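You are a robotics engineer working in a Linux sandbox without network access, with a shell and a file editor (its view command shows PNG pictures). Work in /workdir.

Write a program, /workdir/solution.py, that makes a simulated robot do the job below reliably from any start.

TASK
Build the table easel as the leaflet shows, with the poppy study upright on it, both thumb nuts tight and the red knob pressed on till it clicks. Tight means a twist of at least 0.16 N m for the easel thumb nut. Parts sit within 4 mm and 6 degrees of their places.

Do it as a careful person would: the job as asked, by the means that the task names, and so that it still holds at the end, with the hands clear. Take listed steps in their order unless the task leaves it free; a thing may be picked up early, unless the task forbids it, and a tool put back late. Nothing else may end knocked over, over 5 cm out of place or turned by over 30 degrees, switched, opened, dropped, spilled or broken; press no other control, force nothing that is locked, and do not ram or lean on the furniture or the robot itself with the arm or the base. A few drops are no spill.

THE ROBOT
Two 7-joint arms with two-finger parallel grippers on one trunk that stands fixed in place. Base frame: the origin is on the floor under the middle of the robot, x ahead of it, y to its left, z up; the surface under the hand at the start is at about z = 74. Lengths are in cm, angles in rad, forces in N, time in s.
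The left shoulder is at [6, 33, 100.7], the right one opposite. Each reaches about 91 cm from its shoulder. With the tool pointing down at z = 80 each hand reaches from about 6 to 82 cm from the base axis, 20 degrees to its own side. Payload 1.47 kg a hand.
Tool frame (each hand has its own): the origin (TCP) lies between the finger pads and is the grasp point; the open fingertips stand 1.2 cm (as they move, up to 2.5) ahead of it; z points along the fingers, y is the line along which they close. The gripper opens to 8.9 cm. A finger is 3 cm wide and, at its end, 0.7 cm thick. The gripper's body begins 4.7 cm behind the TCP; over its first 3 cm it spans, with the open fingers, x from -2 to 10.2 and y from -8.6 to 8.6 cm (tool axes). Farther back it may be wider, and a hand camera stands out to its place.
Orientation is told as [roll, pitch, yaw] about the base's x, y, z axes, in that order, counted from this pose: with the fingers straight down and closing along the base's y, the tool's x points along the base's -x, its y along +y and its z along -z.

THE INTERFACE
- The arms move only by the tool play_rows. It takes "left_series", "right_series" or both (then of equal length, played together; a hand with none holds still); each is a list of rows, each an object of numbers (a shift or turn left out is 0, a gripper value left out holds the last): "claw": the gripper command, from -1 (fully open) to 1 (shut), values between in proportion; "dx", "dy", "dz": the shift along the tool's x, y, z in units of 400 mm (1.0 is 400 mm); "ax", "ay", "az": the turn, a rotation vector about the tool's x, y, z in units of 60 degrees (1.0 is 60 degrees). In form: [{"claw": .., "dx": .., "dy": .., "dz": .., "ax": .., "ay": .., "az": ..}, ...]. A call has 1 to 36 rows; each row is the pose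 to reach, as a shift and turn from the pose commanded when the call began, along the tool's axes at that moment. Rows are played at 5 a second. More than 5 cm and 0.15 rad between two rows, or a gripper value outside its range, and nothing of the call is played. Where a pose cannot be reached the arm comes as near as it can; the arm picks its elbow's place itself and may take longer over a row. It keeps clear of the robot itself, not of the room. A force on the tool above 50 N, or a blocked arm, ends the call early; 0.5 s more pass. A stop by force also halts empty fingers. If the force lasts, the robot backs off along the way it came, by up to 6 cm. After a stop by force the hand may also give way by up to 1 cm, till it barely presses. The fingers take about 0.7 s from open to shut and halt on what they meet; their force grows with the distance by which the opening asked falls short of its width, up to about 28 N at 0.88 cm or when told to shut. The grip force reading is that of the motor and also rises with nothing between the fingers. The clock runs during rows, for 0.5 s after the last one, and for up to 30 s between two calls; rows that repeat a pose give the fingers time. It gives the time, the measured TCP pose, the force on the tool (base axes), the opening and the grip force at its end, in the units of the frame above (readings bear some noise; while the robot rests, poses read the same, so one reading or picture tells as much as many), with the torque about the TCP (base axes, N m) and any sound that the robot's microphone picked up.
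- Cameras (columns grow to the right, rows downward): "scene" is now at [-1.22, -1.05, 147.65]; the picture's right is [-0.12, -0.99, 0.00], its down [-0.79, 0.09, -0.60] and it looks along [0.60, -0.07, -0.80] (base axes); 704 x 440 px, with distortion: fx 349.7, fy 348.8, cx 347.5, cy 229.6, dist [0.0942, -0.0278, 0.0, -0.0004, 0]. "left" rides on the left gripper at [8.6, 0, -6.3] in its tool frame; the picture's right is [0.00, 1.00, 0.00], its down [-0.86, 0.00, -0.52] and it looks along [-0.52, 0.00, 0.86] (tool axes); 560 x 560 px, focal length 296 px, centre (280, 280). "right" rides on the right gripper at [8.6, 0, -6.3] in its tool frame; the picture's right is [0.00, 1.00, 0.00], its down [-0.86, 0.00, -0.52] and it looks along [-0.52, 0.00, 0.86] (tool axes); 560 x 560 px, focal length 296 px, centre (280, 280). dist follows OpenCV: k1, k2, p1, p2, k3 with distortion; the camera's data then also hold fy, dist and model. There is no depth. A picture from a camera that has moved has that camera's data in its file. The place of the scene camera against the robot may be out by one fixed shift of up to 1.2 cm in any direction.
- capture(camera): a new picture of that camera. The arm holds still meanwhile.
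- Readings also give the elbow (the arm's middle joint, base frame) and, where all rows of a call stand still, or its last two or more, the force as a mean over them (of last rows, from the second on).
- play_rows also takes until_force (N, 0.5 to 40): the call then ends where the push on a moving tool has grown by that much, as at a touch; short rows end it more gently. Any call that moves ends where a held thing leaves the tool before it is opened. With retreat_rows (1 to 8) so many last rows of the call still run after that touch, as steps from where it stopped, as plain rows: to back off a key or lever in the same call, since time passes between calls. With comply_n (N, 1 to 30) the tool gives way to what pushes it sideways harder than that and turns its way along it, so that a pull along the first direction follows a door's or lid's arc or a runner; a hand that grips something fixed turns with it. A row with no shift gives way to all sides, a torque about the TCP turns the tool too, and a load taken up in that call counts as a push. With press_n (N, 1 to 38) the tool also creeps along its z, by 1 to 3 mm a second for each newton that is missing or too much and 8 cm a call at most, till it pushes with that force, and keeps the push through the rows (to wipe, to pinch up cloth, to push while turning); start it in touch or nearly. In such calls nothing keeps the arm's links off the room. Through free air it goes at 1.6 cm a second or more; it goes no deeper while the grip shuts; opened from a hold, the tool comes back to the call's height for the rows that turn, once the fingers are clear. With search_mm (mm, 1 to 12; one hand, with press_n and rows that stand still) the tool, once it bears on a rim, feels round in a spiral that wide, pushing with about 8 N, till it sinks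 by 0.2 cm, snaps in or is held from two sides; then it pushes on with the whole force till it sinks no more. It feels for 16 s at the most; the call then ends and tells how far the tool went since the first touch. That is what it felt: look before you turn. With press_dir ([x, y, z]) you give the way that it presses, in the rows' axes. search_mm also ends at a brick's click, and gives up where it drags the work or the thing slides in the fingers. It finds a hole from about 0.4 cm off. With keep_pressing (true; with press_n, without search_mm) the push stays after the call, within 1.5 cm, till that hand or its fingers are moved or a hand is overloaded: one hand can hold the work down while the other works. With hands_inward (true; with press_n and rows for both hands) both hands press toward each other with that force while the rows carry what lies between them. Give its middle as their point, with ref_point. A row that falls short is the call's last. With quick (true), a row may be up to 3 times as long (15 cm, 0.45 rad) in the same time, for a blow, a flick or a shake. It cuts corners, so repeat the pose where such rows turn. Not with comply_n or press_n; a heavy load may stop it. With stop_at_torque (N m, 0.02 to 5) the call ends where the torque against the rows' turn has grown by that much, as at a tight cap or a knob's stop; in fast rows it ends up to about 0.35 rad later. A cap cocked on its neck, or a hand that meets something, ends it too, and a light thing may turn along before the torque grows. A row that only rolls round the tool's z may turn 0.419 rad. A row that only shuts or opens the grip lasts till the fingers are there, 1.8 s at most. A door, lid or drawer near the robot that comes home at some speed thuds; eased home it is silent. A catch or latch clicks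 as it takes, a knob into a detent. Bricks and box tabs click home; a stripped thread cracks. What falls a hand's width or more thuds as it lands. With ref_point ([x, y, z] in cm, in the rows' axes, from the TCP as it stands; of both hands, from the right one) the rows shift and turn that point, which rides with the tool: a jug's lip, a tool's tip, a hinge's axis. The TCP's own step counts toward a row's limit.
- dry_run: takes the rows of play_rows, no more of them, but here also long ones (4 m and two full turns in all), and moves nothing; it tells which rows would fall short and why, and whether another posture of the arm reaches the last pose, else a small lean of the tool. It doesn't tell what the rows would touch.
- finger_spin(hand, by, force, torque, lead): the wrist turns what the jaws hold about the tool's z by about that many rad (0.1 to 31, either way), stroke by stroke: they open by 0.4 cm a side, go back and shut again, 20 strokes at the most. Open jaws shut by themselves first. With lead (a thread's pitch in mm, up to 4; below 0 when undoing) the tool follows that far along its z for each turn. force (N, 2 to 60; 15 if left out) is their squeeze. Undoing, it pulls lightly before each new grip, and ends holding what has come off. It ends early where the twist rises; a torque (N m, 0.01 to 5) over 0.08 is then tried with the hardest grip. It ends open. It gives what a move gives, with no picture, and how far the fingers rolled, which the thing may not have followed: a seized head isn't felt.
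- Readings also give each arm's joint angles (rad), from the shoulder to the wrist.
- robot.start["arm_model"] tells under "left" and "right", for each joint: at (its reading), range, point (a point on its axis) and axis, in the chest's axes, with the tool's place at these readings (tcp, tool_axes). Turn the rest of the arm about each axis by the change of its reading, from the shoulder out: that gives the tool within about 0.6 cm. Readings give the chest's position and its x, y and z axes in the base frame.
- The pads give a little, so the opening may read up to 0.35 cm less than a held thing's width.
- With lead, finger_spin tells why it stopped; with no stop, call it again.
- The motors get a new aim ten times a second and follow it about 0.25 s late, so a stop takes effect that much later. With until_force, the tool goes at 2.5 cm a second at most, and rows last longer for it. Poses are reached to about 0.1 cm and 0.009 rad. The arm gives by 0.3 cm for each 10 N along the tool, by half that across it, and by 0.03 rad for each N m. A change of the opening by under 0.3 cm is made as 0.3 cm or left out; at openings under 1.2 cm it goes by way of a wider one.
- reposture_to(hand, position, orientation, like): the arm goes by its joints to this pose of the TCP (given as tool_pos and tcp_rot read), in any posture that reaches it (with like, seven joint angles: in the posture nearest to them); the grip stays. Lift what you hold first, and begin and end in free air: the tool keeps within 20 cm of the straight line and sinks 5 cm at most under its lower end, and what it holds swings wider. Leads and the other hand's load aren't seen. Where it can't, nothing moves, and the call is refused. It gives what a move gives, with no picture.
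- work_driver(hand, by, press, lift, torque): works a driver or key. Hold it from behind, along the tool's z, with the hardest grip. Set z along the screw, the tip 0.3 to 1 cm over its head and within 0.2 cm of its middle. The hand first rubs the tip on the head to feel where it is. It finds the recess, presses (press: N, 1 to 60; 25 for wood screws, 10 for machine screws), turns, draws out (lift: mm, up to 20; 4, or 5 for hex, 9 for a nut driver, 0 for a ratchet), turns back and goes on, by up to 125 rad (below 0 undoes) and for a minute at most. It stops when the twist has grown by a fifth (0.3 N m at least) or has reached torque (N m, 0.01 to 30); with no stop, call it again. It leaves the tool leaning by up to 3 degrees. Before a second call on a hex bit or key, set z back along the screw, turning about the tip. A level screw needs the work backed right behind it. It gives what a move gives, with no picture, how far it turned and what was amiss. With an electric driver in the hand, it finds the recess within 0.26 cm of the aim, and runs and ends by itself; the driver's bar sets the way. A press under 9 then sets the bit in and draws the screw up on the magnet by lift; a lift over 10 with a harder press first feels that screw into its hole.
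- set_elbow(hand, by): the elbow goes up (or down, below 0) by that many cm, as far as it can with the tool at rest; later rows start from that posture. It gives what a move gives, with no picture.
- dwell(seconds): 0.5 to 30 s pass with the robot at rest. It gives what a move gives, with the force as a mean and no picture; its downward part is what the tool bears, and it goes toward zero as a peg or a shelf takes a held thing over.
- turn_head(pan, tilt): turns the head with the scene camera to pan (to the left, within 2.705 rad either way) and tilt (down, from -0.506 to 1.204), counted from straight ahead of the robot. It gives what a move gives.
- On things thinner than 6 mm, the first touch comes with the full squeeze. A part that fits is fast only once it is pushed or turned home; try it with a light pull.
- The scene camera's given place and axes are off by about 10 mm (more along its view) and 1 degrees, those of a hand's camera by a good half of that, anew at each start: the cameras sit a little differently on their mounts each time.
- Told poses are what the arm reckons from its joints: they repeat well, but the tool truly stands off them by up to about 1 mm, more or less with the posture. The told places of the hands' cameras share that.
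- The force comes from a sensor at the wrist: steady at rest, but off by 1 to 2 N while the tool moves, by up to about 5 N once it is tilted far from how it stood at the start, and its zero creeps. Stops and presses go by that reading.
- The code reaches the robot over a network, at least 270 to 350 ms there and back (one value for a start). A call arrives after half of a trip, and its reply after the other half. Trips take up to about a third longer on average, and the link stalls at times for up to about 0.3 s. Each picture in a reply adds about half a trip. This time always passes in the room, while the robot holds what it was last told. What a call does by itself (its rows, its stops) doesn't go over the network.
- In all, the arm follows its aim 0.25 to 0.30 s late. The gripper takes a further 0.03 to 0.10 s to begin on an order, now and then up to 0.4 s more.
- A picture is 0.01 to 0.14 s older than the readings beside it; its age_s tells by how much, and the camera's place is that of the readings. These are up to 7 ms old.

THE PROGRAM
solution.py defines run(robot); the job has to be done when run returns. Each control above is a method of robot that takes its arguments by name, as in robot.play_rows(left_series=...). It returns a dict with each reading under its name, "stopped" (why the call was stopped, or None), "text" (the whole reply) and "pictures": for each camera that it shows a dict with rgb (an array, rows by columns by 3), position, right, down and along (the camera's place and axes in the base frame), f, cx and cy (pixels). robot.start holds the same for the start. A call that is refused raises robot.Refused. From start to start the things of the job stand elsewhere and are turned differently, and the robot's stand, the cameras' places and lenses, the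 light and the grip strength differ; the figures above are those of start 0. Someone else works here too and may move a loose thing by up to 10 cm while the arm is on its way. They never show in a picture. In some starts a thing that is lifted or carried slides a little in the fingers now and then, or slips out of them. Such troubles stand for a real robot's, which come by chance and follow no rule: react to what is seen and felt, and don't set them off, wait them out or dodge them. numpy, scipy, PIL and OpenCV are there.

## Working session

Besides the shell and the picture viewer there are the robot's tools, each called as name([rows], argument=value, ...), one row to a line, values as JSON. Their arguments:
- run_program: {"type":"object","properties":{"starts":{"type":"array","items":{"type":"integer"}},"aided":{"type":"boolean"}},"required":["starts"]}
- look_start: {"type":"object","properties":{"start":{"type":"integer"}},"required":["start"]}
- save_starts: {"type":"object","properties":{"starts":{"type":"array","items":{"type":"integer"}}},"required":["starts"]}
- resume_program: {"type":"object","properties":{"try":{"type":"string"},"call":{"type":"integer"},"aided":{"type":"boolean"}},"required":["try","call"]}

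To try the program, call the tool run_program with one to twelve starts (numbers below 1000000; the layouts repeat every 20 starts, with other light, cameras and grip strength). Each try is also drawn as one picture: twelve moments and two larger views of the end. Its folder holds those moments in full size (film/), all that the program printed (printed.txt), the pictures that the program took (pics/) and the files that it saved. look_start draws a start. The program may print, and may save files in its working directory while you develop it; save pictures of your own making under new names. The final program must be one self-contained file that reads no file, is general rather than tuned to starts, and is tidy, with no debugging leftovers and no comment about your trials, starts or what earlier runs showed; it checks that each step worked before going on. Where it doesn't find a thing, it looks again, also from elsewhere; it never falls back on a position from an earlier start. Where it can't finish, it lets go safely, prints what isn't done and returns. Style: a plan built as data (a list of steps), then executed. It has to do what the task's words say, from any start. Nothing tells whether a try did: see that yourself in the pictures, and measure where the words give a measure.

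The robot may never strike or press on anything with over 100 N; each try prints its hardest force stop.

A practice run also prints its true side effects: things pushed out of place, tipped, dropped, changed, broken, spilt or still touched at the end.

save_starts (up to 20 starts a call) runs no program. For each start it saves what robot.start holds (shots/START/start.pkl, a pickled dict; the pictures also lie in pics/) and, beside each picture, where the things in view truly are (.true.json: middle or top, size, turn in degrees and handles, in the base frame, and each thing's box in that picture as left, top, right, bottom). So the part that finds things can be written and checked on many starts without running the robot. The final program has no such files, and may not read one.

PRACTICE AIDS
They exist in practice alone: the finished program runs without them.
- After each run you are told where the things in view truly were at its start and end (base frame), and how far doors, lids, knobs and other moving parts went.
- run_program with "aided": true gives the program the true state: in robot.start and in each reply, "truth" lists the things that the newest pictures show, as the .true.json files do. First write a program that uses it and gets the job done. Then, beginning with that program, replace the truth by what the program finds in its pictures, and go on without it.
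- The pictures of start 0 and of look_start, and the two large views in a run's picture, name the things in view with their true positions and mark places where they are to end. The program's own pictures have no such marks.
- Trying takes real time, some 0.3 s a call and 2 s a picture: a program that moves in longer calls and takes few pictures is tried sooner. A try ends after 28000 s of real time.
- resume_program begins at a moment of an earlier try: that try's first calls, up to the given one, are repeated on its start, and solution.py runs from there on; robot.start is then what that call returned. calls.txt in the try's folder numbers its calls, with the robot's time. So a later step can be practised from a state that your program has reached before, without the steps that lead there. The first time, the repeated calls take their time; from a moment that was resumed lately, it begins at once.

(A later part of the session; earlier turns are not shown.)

View /workdir/v/s.png

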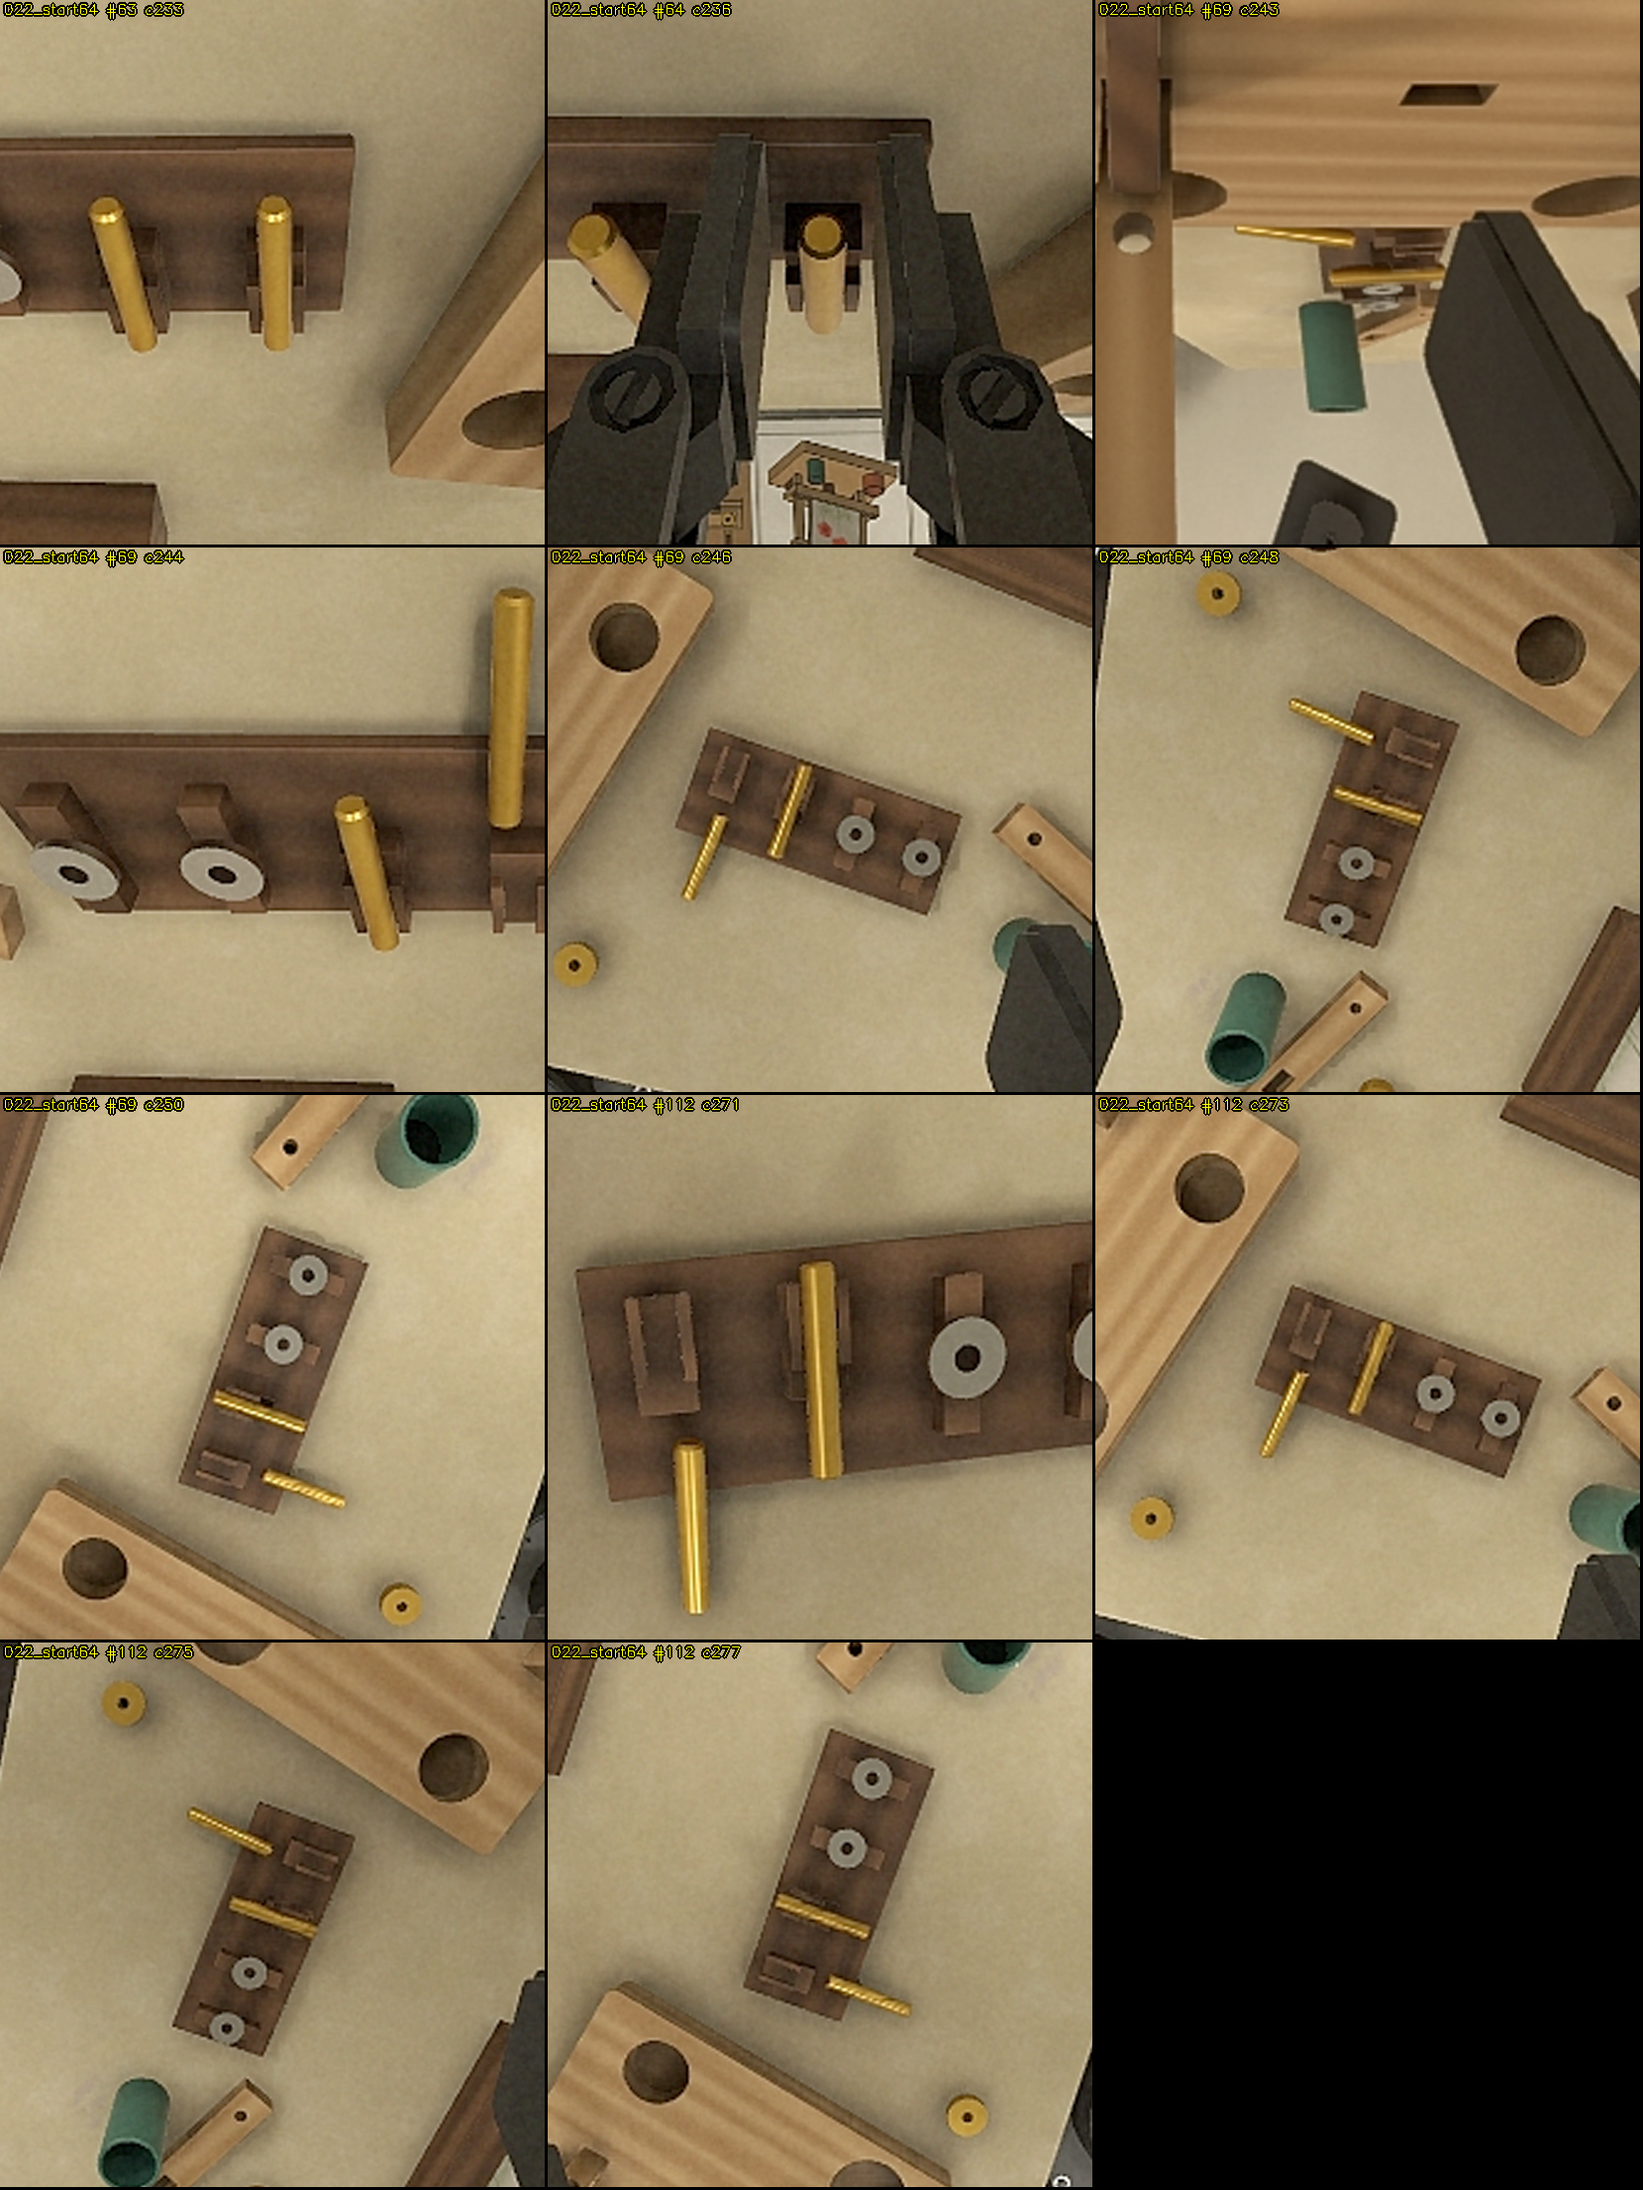

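```bash
cd /workdir && grep -vE "^ +[0-9]+ +[0-9.]+ {7}[a-z]" runs/022_start66/dbg.txt | awk '$1>=478 && $1<=506' | cut -c1-220 | head -70; grep -E "^ +(49[0-9]|50[01]) +[0-9.]+ {7}study" runs/022_start66/dbg.txt | cut -c1-150 | head -60
```

```text
 478 1088.2    right play_rows None force [ 0.1  0.3 -0.4] opening 3.720
 479 1089.6    right play_rows None force [ 0.1  0.3 -0.2] opening 8.880
 481 1089.6 measured [[base [144 103] 0.970]] 1.000 #145
 481 1089.6 measured [[nut [26 60] 0.970] [base [146 102] 0.970]] 1.000 #146
 481 1089.6 seated left thumb nut [ 0.017 -0.041 -0.028  0.012  0.014  0.   ] share 0.965 0.500 True
 481 1089.6 STATE left thumb nut
 481 1089.6 ==== STEP poppy study
 481 1089.6 grasp study right 0 0.080 [ 59.346 -24.658  89.201]
 482 1092.1    right reposture_to None force [-0.1  0.2 -0.5] opening 8.880
 483 1093.9    right reposture_to None force [ 0.   0.3 -0.2] opening 8.880
 484 1093.9 measured [[study [102] 0.990]] 1.000 #147
 484 1093.9 off by [0.190 0.006]
 485 1096.0    right play_rows None force [ 0.2  0.3 -0.3] opening 1.880
 486 1098.9    right play_rows None force [ 0.2  0.4 -0.2] opening 1.880
 487 1098.9 still there 151 0.549 #148
 488 1100.6    right play_rows None force [ 0.1  0.6 -0.2] opening 0.480
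 489 1102.2    right play_rows stopped in row 3 (right hand): the held thing left the tool; the commanded pose is now the measured one force [ 0.   0.4 -0.2] opening 0.000
 489 1102.2 TROUBLE the study slipped out of the fingers
 490 1103.7    right play_rows None force [ 0.   0.3 -0.2] opening 0.000
 491 1105.3    right play_rows None force [ 0.   0.4 -0.3] opening 8.880
 493 1105.3 measured [[base [144 130] 0.980]] 1.000 #149
 496 1111.1    right reposture_to None force [ 0.4  0.3 -0.3] opening 8.880
 498 1114.5    right reposture_to None force [ 0.1  0.4 -0.2] opening 8.880
 500 1119.8    right reposture_to None force [ 0.3  0.3 -0.3] opening 8.880
 501 1119.8 found again: study [ 92.497 -39.917  81.74 ] [-0.687  0.691 -0.222] False
 501 1119.8 measured [[base [146 140 115 154 115] 0.990]] 1.000 #150
 501 1119.8 measured [[stand [75 102 76 84 84] 0.840]] 1.000 #151
 501 1119.8 measured [[tray [45 172 139 128 118] 0.970]] 1.000 #152
 501 1119.8 measured [[pot [39 0 63 54 63] 0.780]] 1.000 #153
 501 1119.8 measured [[beaker [32 0 20 47 54] 0.830]] 1.000 #154
 501 1119.8 measured [[knob [11 24 25 24 25] 0.830]] 1.000 #155
 501 1119.8 relay study
 501 1119.8 grasp study right 21 8.540 [ 92.276 -42.873  81.993]
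 502 1124.6    right play_rows None force [ 0.3  0.4 -0.4] opening 1.480
 503 1127.7    right reposture_to None force [ 0.4  0.3 -0.3] opening 1.480
 504 1127.7 measured [[study [256] 0.200]] 1.000 #156
 504 1127.7 measured [[study [256] 0.200]] 3.000 #157
 504 1127.7 measured [[study [229] 0.300]] 9.000 #158
 495 1105.3       study [ 40.655 -76.581  73.999] [ 0. -1. -0.] True 0.477 0.303 0.250 43
 495 1105.3       study [ 40.541 -76.646  74.   ] [-0. -1.  0.] True 0.477 0.228 0.250 45
 495 1105.3       study [ 60.085 -66.61   73.999] [-0. -1.  0.] True 0.371 0.309 0.250 43
 495 1105.3       study [ 60.038 -66.637  73.999] [ 0. -1. -0.] True 0.371 0.294 0.250 47
 495 1105.3       study [ 40.08  -75.395  73.999] [-0. -1. -0.] True 0.477 0.312 0.250 42
 495 1105.3       study [ 40.158 -75.445  73.999] [ 0. -1.  0.] True 0.477 0.394 0.250 42
 495 1105.3       study [ 58.542 -66.539  74.   ] [-0. -1.  0.] True 0.371 0.254 0.250 47
 495 1105.3       study [ 58.474 -66.597  74.   ] [ 0. -1. -0.] True 0.371 0.303 0.250 48
 501 1119.8       study [ 40.53  -76.339  73.999] [ 0. -1. -0.] True 0.297 0.192 0.167 104
 501 1119.8       study [ 40.375 -76.394  74.   ] [-0. -1.  0.] True 0.297 0.154 0.167 103
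 501 1119.8       study [ 97.385 -63.416  74.002] [ 0. -1.  0.] True 0.274 0.154 0.250 48
 501 1119.8       study [ 97.428 -63.64   74.003] [-0. -1. -0.] True 0.274 0.185 0.250 46
 501 1119.8       study [100.291 -48.96   74.001] [ 0. -1. -0.] True 0.266 0.017 0.167 141
 501 1119.8       study [ 98.332 -48.561  73.999] [ 0. -1. -0.] True 0.266 0.021 0.167 163
 501 1119.8       study [ 40.021 -75.069  74.   ] [ 0. -1. -0.] True 0.297 0.161 0.167 105
 501 1119.8       study [ 40.094 -75.088  74.   ] [-0. -1.  0.] True 0.297 0.193 0.167 106
 501 1119.8       study [ 97.95  -65.532  74.001] [ 0. -1. -0.] True 0.274 0.239 0.250 45
 501 1119.8       study [ 97.841 -65.543  74.001] [-0. -1.  0.] True 0.274 0.261 0.500 46
 501 1119.8       study [105.485 -48.919  74.001] [ 0. -1.  0.] True 0.266 0.418 0.250 70
 501 1119.8       study [105.334 -50.143  74.001] [-0. -1. -0.] True 0.266 0.355 0.250 77
 501 1119.8       study [ 94.014 -46.471  80.205] [-0.687  0.691 -0.222] False 0.582 0.876 0.500 73
 501 1119.8       study [ 92.872 -42.977  81.404] [-0.335 -0.688 -0.644] False 0.561 0.628 0.500 78
 501 1119.8       study [ 93.196 -46.357  81.031] [ 0.457 -0.686 -0.567] False 0.546 0.601 0.500 70
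 501 1119.8       study [ 94.969 -45.978  79.182] [-0.146 -0.689  0.71 ] False 0.544 0.825 0.500 63
 501 1119.8       study [ 93.681 -43.984  80.556] [-0.722 -0.69   0.051] False 0.536 0.638 0.500 69
 501 1119.8       study [ 94.404 -42.95   79.737] [-0.551 -0.685 -0.477] False 0.508 0.757 0.500 70
 501 1119.8       study [ 95.343 -43.358  78.772] [ 0.595 -0.687  0.417] False 0.503 0.800 0.500 70
 501 1119.8       study [ 93.025 -49.856  81.875] [-0.411 -0.722  0.556] False 0.501 0.607 0.500 60
 501 1119.8       study [ 94.541 -45.51   79.628] [-0.441  0.688 -0.577] False 0.501 0.750 0.500 64
 501 1119.8       study [ 91.398 -39.572  82.96 ] [-0.243 -0.69   0.682] False 0.482 0.541 0.500 61
 501 1119.8       study [ 89.298 -41.232  85.048] [-0.597 -0.677  0.429] False 0.468 0.443 0.500 89
```

View /workdir/runs/022_start66/film.png

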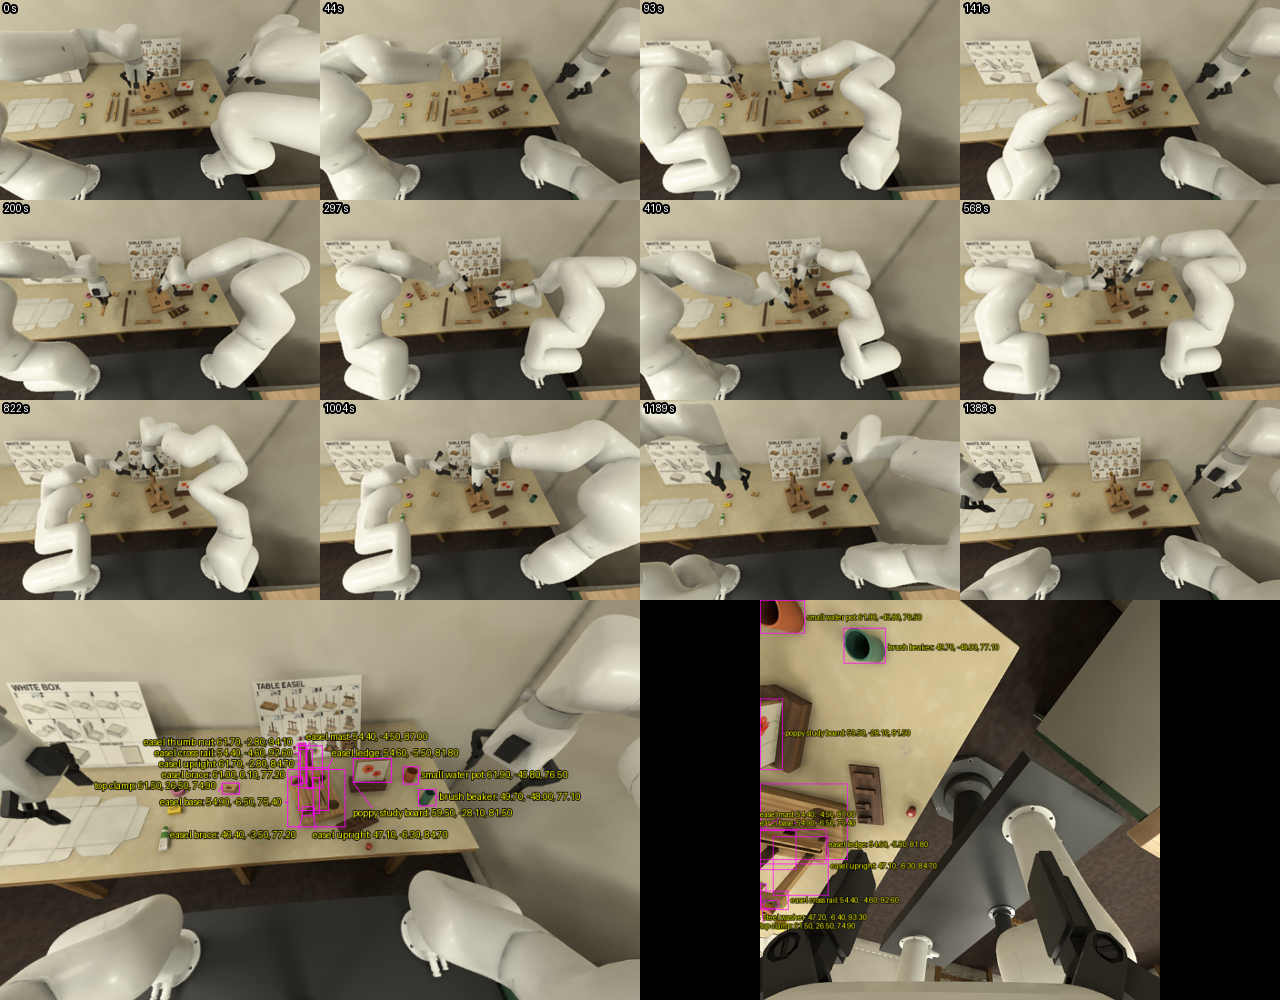

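```bash
cd /workdir && cat runs/022_start69/dbg.txt | awk '$1>=66 && $1<=132' | grep -vE "   +(left|right) (play_rows|reposture_to) None" | cut -c1-200 | head -90; cat src/d_vision.py
```

```text
  69  140.2 measured [[base [287] 0.970]] 1.000 #11
  69  140.2 STATE base
  69  140.2 ==== STEP right upright
  69  140.2 grasp upright left 0 0.150 [63.62  30.951 76.998]
  71  143.3 measured [[upright [162] 0.990]] 1.000 #12
  71  143.3 off by [0.158 0.002]
  73  148.1    left play_rows stopped in row 10 (left hand): the force on the tool changed by as much as was asked; the commanded pose now lies on the row's line, as far along as the tool got force [1
  73  148.1 missed
  74  149.6 grasp upright left 0 0.010 [63.082 24.444 76.986]
  77  152.4 measured [[upright [162] 1.000]] 1.000 #13
  77  152.4 off by [0.094 0.001]
  80  157.4 still there 222 0.896 #14
  83  160.7 measured [[upright [197] 0.890]] 1.000 #15
  83  160.7 in hand [-0.038  0.056 -0.012  0.001  0.002 -0.001]
  83  160.7 seating left 0.420 [0 0 5.200]
  85  166.1 viewpoints 52 31 [1.488 1.543 1.657]
  89  172.0 measured [[upright [193 88] 0.910] [base [149 336] 0.950]] 1.000 #16
  89  172.0 in hand [ 0.016  0.066 -0.042 -0.005 -0.003 -0.   ]
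  89  172.0 line up [[0.008 -0.023 3.339]] [ 0.005 -0.002 -0.004]
  90  175.3 pushed -0.480 of -0.450
  92  175.3 measured [[upright [195 104] 0.890] [base [172 311] 0.950]] 1.000 #17
  92  175.3 in hand [ 0.011  0.057 -0.042  0.002 -0.003 -0.001]
  92  175.3 line up [[0.133 -0.069 0.439]] [-0.005 -0.002  0.003]
  93  177.6 pushed -0.440 of -0.450
  95  177.6 measured [[upright [195 104] 0.910] [base [172 312] 0.950]] 1.000 #18
  95  177.6 in hand [ 0.016  0.065 -0.039 -0.005 -0.003 -0.   ]
  95  177.6 line up [[0.013 -0.082 0.458]] [-0.005 -0.001 -0.004]
  96  181.9 pushed 0.580 of 0.600
  97  183.6 pushed 1.460 of 1.500
  98  186.6    left play_rows stopped in row 11 (left hand): the force on the tool changed by as much as was asked; the commanded pose now lies on the row's line, as far along as the tool got force [1
  98  186.6 pushed 2.040 of 2.400
  98  186.6 left -0.044
 103  190.6 measured [[base [291 345] 0.590]] 1.000 #19
 103  190.6 measured [[base [291 344] 0.640]] 3.000 #20
 103  190.6 measured [[base [292 343] 0.640]] 9.000 #21
 103  190.6 measured [[upright [198 124] 0.860] [base [291 344] 0.950]] 1.000 #22
 103  190.6 seated right upright [ 0.014 -0.007 -0.069  0.003 -0.003 -0.013] share 0.860 0.208 True
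 103  190.6 STATE right upright
 103  190.6 ==== STEP left upright
 103  190.6 grasp upright left 3 0.240 [65.5   30.81  77.005]
 106  196.6 measured [[upright [176] 0.260]] 1.000 #23
 106  196.6 measured [[upright [178] 0.470]] 3.000 #24
 106  196.6 measured [[upright [170] 0.550]] 9.000 #25
 108  196.6       upright [65.971 29.762 74.008] [-0. -1. -0.] True 0.560 0.733 0.167 159
 108  196.6       upright [65.882 29.765 74.008] [ 0. -1.  0.] True 0.560 0.768 0.250 147
 108  196.6       upright [66.004 29.762 74.008] [-1.  0. -0.] True 0.560 0.783 0.500 147
 108  196.6       upright [65.997 29.762 74.008] [-1. -0.  0.] True 0.560 0.817 0.750 138
 108  196.6 found again: upright [57.349 29.973 74.804] [-1. -0.  0.] True
 108  196.6 grasp upright left 6 1.010 [66.999 29.737 77.015]
 110  199.9 measured [[upright [151] 0.700]] 1.000 #26
 110  199.9 measured [[upright [151] 0.700]] 3.000 #27
 110  199.9 measured [[upright [151] 0.710]] 9.000 #28
 110  199.9 off by [0.102 0.002]
 113  204.6 still there 211 0.601 #29
 116  207.7 measured [[upright [181] 0.540]] 1.000 #30
 116  207.7 measured [[upright [178] 0.570]] 3.000 #31
 116  207.7 measured [[upright [178] 0.570]] 9.000 #32
 116  207.7 in hand [ 0.049  0.055 -0.029 -0.001  0.003 -0.004]
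 116  207.7 seating left 0.630 [0 0 5.200]
 119  215.3 viewpoints 33 16 [1.477 1.673 1.693]
 121  215.3 measured [[upright [175 0] 0.570] [base [154 346] 0.970]] 1.000 #33
 121  215.3 measured [[upright [170 0] 0.610] [base [154 346] 0.970]] 3.000 #34
 121  215.3 measured [[upright [172 0] 0.590] [base [154 346] 0.970]] 9.000 #35
 121  215.3 in hand [ 0.099  0.063 -0.008  0.     0.007 -0.004]
 121  215.3 line up [[0.205 0.110 3.316]] [ 0.    -0.002  0.006]
 122  219.9 pushed -0.490 of -0.450
 124  219.9 measured [[upright [177 0] 0.590] [base [194 342] 0.980]] 1.000 #36
 124  219.9 measured [[upright [172 0] 0.590] [base [194 343] 0.980]] 3.000 #37
 124  219.9 measured [[upright [171 0] 0.600] [base [194 342] 0.980]] 9.000 #38
 124  219.9 in hand [ 0.029  0.067 -0.074 -0.001 -0.006 -0.004]
 124  219.9 line up [[-0.126 0.095 0.450]] [-0.001  0.012 -0.004]
 125  222.3 pushed -0.470 of -0.450
 127  222.3 measured [[upright [180 0] 0.550] [base [188 344] 0.980]] 1.000 #39
 127  222.3 measured [[upright [175 0] 0.560] [base [188 344] 0.980]] 3.000 #40
 127  222.3 measured [[upright [177 0] 0.560] [base [189 342] 0.980]] 9.000 #41
 127  222.3 in hand [-0.003  0.065 -0.097  0.    -0.011 -0.003]
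 127  222.3 line up [[-0.111 0.025 0.419]] [ 0.002  0.009 -0.004]
 128  226.9 pushed 0.570 of 0.600
 129  228.5 pushed 1.510 of 1.500
 130  231.4 pushed 2.360 of 2.400
 130  231.4 left -0.361
# ---------------------------------------------------------------------------- fitting edges

COLOURS = dict(    # lower and upper bounds on View.tint
    table=((-0.9, -0.06, -0.09), (0.5, 0.065, 0.11)),
    beech=((-0.45, 0.06, 0.05), (0.5, 0.3, 0.32)),
    walnut=((-2.0, 0.08, -0.15), (-0.28, 0.38, 0.22)),
    brass=((-1.5, -0.15, 0.36), (1.0, 0.4, 3.0)),
    red=((-2.0, 0.45, -1.0), (1.0, 3.0, 0.03)),
    clay=((-3.0, 0.38, -0.05), (1.0, 1.2, 0.5)),
    green=((-3.0, -3.0, -0.3), (0.0, -0.16, 0.2)),
    white=((-1.5, -0.15, -1.0), (1.0, 0.1, -0.1)),
    poppy=((-2.0, 0.3, -1.0), (1.0, 3.0, 1.0)),
    dark=((-5.0, -1.0, -1.0), (-0.55, 1.0, 1.0)))


class Guess:
    """A pose, with what is expected of it: a home pose and the covariance of a twist from there."""

    def __init__(self, T=SAME, cm=0.1, rad=0.01):
        self.T = self.nominal = T
        self.doubt(cm, rad)

    def doubt(self, cm, rad, loose=1):
        """Opens the pose to a new fit. In the directions marked loose it is expected where it
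        last was, in the others where it nominally belongs."""
        self.home = self.nominal @ from_twist(to_twist(inv(self.nominal) @ self.T) * loose)
        self.cov = np.diag(np.r_[np.ones(3) * cm, np.ones(3) * rad] ** 2)

    def settle(self, loose):
        """Takes it as having moved for good in the directions marked loose."""
        self.nominal = self.nominal @ from_twist(to_twist(inv(self.nominal) @ self.T) * loose)


def resolve(chain):
    """The product of a chain of poses and guesses, and the frame of each guess in it."""
    T, frames = np.eye(4), []
    for link in chain:
        T = T @ (link.T if isinstance(link, Guess) else link)
        if isinstance(link, Guess):
            frames.append((link, T))
    return T, frames


class View:
    """One picture. The chain to its camera is the tool's told pose, its drift from there, and the
    camera's mount."""
    MIX = np.float32([[0.33, 0.45, 0.22], [1.3, -1.3, 0.0], [0.45, 0.45, -0.9]])

    def __init__(self, picture, chain, robot):
        self.rgb = np.asarray(picture["rgb"])[..., :3]
        self.chain, self.robot = chain, robot
        _, self.drift, self.mount = chain
        self.f = float(picture["f"])
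        self.centre = np.array([picture["cx"], picture["cy"]], float) - 0.5
        self.size = np.array(self.rgb.shape[1::-1])
        mixed = cv2.transform(self.rgb.astype(np.float32), self.MIX)
        smooth = cv2.GaussianBlur(mixed, (0, 0), 0.6)
        smooth[..., 1:] = cv2.GaussianBlur(mixed[..., 1:], (0, 0), 1.0)
        light = cv2.blur(smooth[..., 0], (21, 21))[..., None] + 40
        self.slopes = [cv2.Scharr(smooth, cv2.CV_32F, *d) / (32 * light) for d in ((1, 0), (0, 1))]

    @property
    def T(self):
        return resolve(self.chain)[0]

    def project(self, points):
        local = moved(inv(self.T), points)
        depth = np.maximum(local[..., 2:], 1e-3)
        return self.f * local[..., :2] / depth + self.centre, depth[..., 0]

    def contains(self, pixels, border=4):
        return ((pixels > border) & (pixels < self.size - 1 - border)).all(-1)

    def clear_of(self, boxes):
        """A mask of the pixels that none of the boxes covers."""
        mask = np.ones(self.rgb.shape[:2], np.uint8)
        for corners in moved(inv(self.T), boxes.corners()):
            a, b = corners[corners[:, 2] > 1, None], corners[corners[:, 2] <= 1]
            if len(a):
                cuts = a + (b - a) * (1 - a[..., 2:]) / (b - a)[..., 2:]
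                points = np.vstack([a[:, 0], cuts.reshape(-1, 3)])
                pixels = self.f * points[:, :2] / points[:, 2:] + self.centre
                cv2.fillConvexPoly(mask, cv2.convexHull(np.int32(pixels.round())), 0)
        return mask

    def tint(self):
        """Log brightness, red over green and green over blue, against the table nearby."""
        logs = np.log(cv2.GaussianBlur(self.rgb.astype(np.float32), (0, 0), 0.8) + 8)
        tint = cv2.transform(logs, np.float32([[1 / 3] * 3, [1, -1, 0], [0, 1, -1]]))
        coarse = tint[4::8, 4::8]
        top = 1 - self.clear_of(Boxes.of(((40, -56, TABLE - 1), (86, 40, TABLE))))
        sample = coarse[(top * self.clear_of(self.robot))[4::8, 4::8] & (coarse[..., 2] > 0.12) > 0]
        sample = sample[::1 + len(sample) // 600] if len(sample) else coarse[::3, ::3].reshape(-1, 3)
        kin = np.exp(-(((sample[:, None] - sample) / (0.25, 0.02, 0.03)) ** 2).sum(2) / 2)
        table = sample[kin.sum(1).argmax()]
        for width in (12, 7, 4):
            like = np.exp(-(((coarse - table) / (0.25, 0.025, 0.05)) ** 2).sum(2) / 2)
            table = ((cv2.GaussianBlur(like[..., None] * coarse, (0, 0), width) + 0.01 * table)
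                     / (cv2.GaussianBlur(like, (0, 0), width)[..., None] + 0.01))
        return tint - cv2.resize(np.float32(table), tuple(self.size))

    def shows(self, colour):
        return cv2.inRange(self.tint, *COLOURS[colour]) // 255

    def strength(self, pixels, normals, reach):
        """How clear an edge lies at each step along the normals, from -reach to reach."""
        steps = np.arange(-reach, reach + 1, dtype=np.float32)
        grid = pixels[:, None] + steps[:, None] * normals[:, None]
        along = (normals[:, ::-1] * (1, -1))[:, None]
        grids = [np.float32(grid + k * along) for k in (-1.3, 0, 1.3)]
        gx, gy = (sum(cv2.remap(s, g, None, cv2.INTER_LINEAR) for g in grids) / 3
                  for s in self.slopes)
        nx, ny = np.float32(normals.T)[:, :, None, None]
        across = np.linalg.norm(gx * nx + gy * ny, axis=2)
        return np.maximum(across - 0.5 * np.linalg.norm(gx * ny - gy * nx, axis=2), 0)


class Sighting:
    """The edges of one shape that a view should show, and where the picture has them."""
    STEP = 4.0      # pixels between the points
    SWELL = 0.25    # pixels by which a shape may look larger or smaller than it is
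    FAINT = 0.02

    def __init__(self, view, shape, chain, blockers=None):
        self.view, self.shape, self.chain = view, shape, chain
        self.blockers = Boxes() if blockers is None else blockers
        self.select()

    def select(self):
        T, eye = resolve(self.chain)[0], self.view.T[:3, 3]
        points, tangents = self.shape.outline(moved(inv(T), eye), self.STEP / self.view.f)
        pixels, depth = self.view.project(moved(T, points))
        keep = np.flatnonzero(self.view.contains(pixels) & (depth > 2))
        keep = keep[~self.blockers.hide(moved(T, points[keep]), eye)]
        self.points, self.tangents = points[keep], tangents[keep]
        self.miss = np.full(len(keep), np.inf)
        self.trust = np.zeros(len(keep))

    def __len__(self):
        return len(self.points)

    def linearise(self, free):
        """Pixels, edge normals, and how the edges move along those with the free guesses."""
        T, own = resolve(self.chain)
        C, others = resolve(self.view.chain)
        world = moved(T, self.points)
        local = moved(inv(C), world)
        flat = local[:, :2] / local[:, 2:]
        t = self.tangents @ T[:3, :3].T @ C[:3, :3]
        normals = unit(t[:, :2] - flat * t[:, 2:])[:, ::-1] * (1, -1)
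        pull = np.column_stack([normals, -(normals * flat).sum(1)]) * self.view.f / local[:, 2:]
        pull = pull @ C[:3, :3].T
        J = np.zeros((len(world), 6 * len(free)))
        for frames, sign in ((own, 1), (others, -1)):
            for guess, F in frames:
                if guess in free:
                    k = 6 * free.index(guess)
                    J[:, k:k + 3] += sign * pull @ F[:3, :3]
                    J[:, k + 3:k + 6] += sign * np.cross(world - F[:3, 3], pull) @ F[:3, :3]
        return self.view.f * flat + self.view.centre, normals, J

    def match(self, reach):
        """Takes for each point the clearest edge nearby."""
        pixels, normals, _ = self.linearise([])
        g = self.view.strength(pixels, normals, int(np.ceil(reach)) + 1)
        left, mid, right = g[:, :-2], g[:, 1:-1], g[:, 2:]
        steps = np.arange(mid.shape[1]) - mid.shape[1] // 2
        peak = (mid >= left) & (mid > right)
        offset = steps + peak * 0.5 * (right - left) / np.maximum(2 * mid - left - right, 1e-9)
        clear = peak * mid ** 2 / (mid ** 2 + self.FAINT ** 2)
        rows, best = np.arange(len(g)), (clear / (1 + (offset / reach * 1.5) ** 2)).argmax(1)
        self.found = pixels + offset[rows, best, None] * normals
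        self.trust = clear[rows, best]
        self.miss = offset[rows, best]

    def support(self):
        """The number of points that lie on an edge of the picture."""
        return float((np.minimum(self.trust / 0.4, 1) * (abs(self.miss) < 1.2)).sum())


def support(sightings, fewest=0):
    """The share of the expected edge points, or of so many, that the pictures bear out."""
    return sum(s.support() for s in sightings) / max(sum(map(len, sightings)), fewest, 12)


def in_view(sightings):
    """Whether enough of a shape lies in view to judge by."""
    return sum(len(s) for s in sightings) >= 25


def marked(sightings):
    """The share of the shapes' marks that show the colour that they should have."""
    right, count = 0.5, 1
    for s in sightings:
        T, eye = resolve(s.chain)[0], s.view.T[:3, 3]
        for colour, points, normal in s.shape.marks:
            points = moved(T, points)
            pixels, _ = s.view.project(points)
            keep = (s.view.contains(pixels) & ~s.blockers.hide(points, eye)
                    & (unit(eye - points) @ T[:3, :3] @ normal > 0.2))
            if keep.any():
                columns, rows = np.int32(pixels[keep].round()).T
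                right, count = right + s.view.shows(colour)[rows, columns].mean(), count + 1
    return right / count


def search(sightings, guess, cov):
    """Moves a guess to where the edges agree best, anywhere within the covariance."""
    root = np.linalg.cholesky(cov + 1e-12 * np.eye(6))
    tables, slopes = [], []
    parts = [(s, *s.linearise([guess])) for s in sightings if len(s)]
    if not parts:
        return False
    swing = np.percentile(np.linalg.norm(np.vstack([p[3] for p in parts]) @ root, axis=1), 90)
    if swing < 0.8:
        return False
    reach = int(min(3 * swing + 2, 70))
    every = max(1, sum(len(p[0]) for p in parts) // 220)
    for s, pixels, normals, J in parts:
        g = s.view.strength(pixels[::every], normals[::every], reach)
        tables.append(g ** 2 / (g ** 2 + (1.5 * s.FAINT) ** 2))
        slopes.append(J[::every] @ root)
    table, slope = np.vstack(tables), np.float32(np.vstack(slopes))
    table = np.pad(table - ndimage.uniform_filter1d(table, 9) * 0.5, ((0, 0), (1, 1)))
    first = (np.arange(len(table)) * table.shape[1])[:, None]
    random = np.random.default_rng(0)
    tried, blur = np.vstack([np.zeros(6), random.normal(size=(2500, 6)) * 1.2]), min(swing / 4, 4)
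    for _ in range(6):
        soft = ndimage.gaussian_filter1d(table, max(blur, 0.6)).ravel()
        at = np.clip(slope @ np.float32(tried.T) + reach + 1.5, 0, table.shape[1] - 1)
        score = soft[first + at.astype(np.int32)].mean(0)
        score = score / max(score.max(), 1e-6) - 0.008 * (tried ** 2).sum(1)
        best = tried[np.argsort(-score)[:40]]
        stiffness = slope.T @ slope / len(slope) / max(blur, 0.5) ** 2 + 4 * np.eye(6)
        jitter = random.normal(size=(1000, 6)) @ np.linalg.inv(np.linalg.cholesky(stiffness))
        tried, blur = np.vstack([best, np.repeat(best, 25, 0) + 0.6 * jitter]), blur * 0.6
    guess.T = guess.T @ from_twist(root @ best[0])
    return True


def fit(sightings, free, rough=(), reaches=(3.5, 2.5, 1.8)):
    """Adjusts the free guesses so that the edges meet. Each (guess, covariance) in rough is
    searched for first."""
    prior = np.zeros((6 * len(free),) * 2)
    for k, g in enumerate(free):
        prior[6 * k:6 * k + 6, 6 * k:6 * k + 6] = np.linalg.inv(g.cov + 1e-12 * np.eye(6))
    for guess, cov in rough:
        touched = [s for s in sightings if any(link is guess for link in s.chain + s.view.chain)]
        if search(touched, guess, cov):
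            for s in touched:
                s.select()
    sightings = [s for s in sightings if len(s)]
    H = prior
    for reach in reaches:
        for s in sightings:
            s.match(reach)
        for scale in (reach / 2, reach / 3, reach / 3):
            away = np.concatenate([to_twist(inv(g.home) @ g.T) for g in free])
            H, b = prior.copy(), -prior @ away
            for s in sightings:
                pixels, normals, J = s.linearise(free)
                s.miss = ((s.found - pixels) * normals).sum(1)
                weight = 1.5 * s.trust / (1 + (s.miss / scale) ** 2) ** 2
                outward = pixels - pixels.mean(0)
                swell = (outward * normals).sum(1) / (np.sqrt(outward.var(0).sum()) + 1)
                terms = np.column_stack([J, swell, s.miss])
                M = terms.T @ (weight[:, None] * terms)
                M -= np.outer(M[-2], M[-2]) / (M[-2, -2] + 1 / s.SWELL ** 2)
                H += M[:-2, :-2]
                b += M[:-2, -1]
            for g, step in zip(free, np.linalg.solve(H, b).reshape(-1, 6)):
                g.T = g.T @ from_twist(step)
    cov = np.linalg.inv(H)
    for k, g in enumerate(free):
        g.home, g.cov = g.T, cov[6 * k:6 * k + 6, 6 * k:6 * k + 6]
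```

```bash
cd /workdir && cat runs/022_start69/dbg.txt | awk '$1>=130 && $1<=136' | grep -vE "   +(left|right) (play_rows|reposture_to) None" | cut -c1-200; python3 sh.py 022_start69 23 26 30 33 -s 1.5 -f
```

```text
 130  231.4 pushed 2.360 of 2.400
 130  231.4 left -0.361
 135  235.7 measured [[base [260 341] 0.660]] 1.000 #42
 135  235.7 measured [[base [260 341] 0.660]] 3.000 #43
 135  235.7 measured [[base [259 341] 0.660]] 9.000 #44
 135  235.7 measured [[upright [180 0] 0.950] [base [260 343] 0.970]] 1.000 #45
 135  235.7 seated left upright [ 0.006  0.001 -0.079 -0.002 -0.002  0.007] share 0.955 0.389 True
 135  235.7 STATE left upright
 135  235.7 ==== STEP right brace
 135  235.7 relay brace
 135  235.7 grasp brace left 4 6.260 [63.746 10.519 78.034]
```

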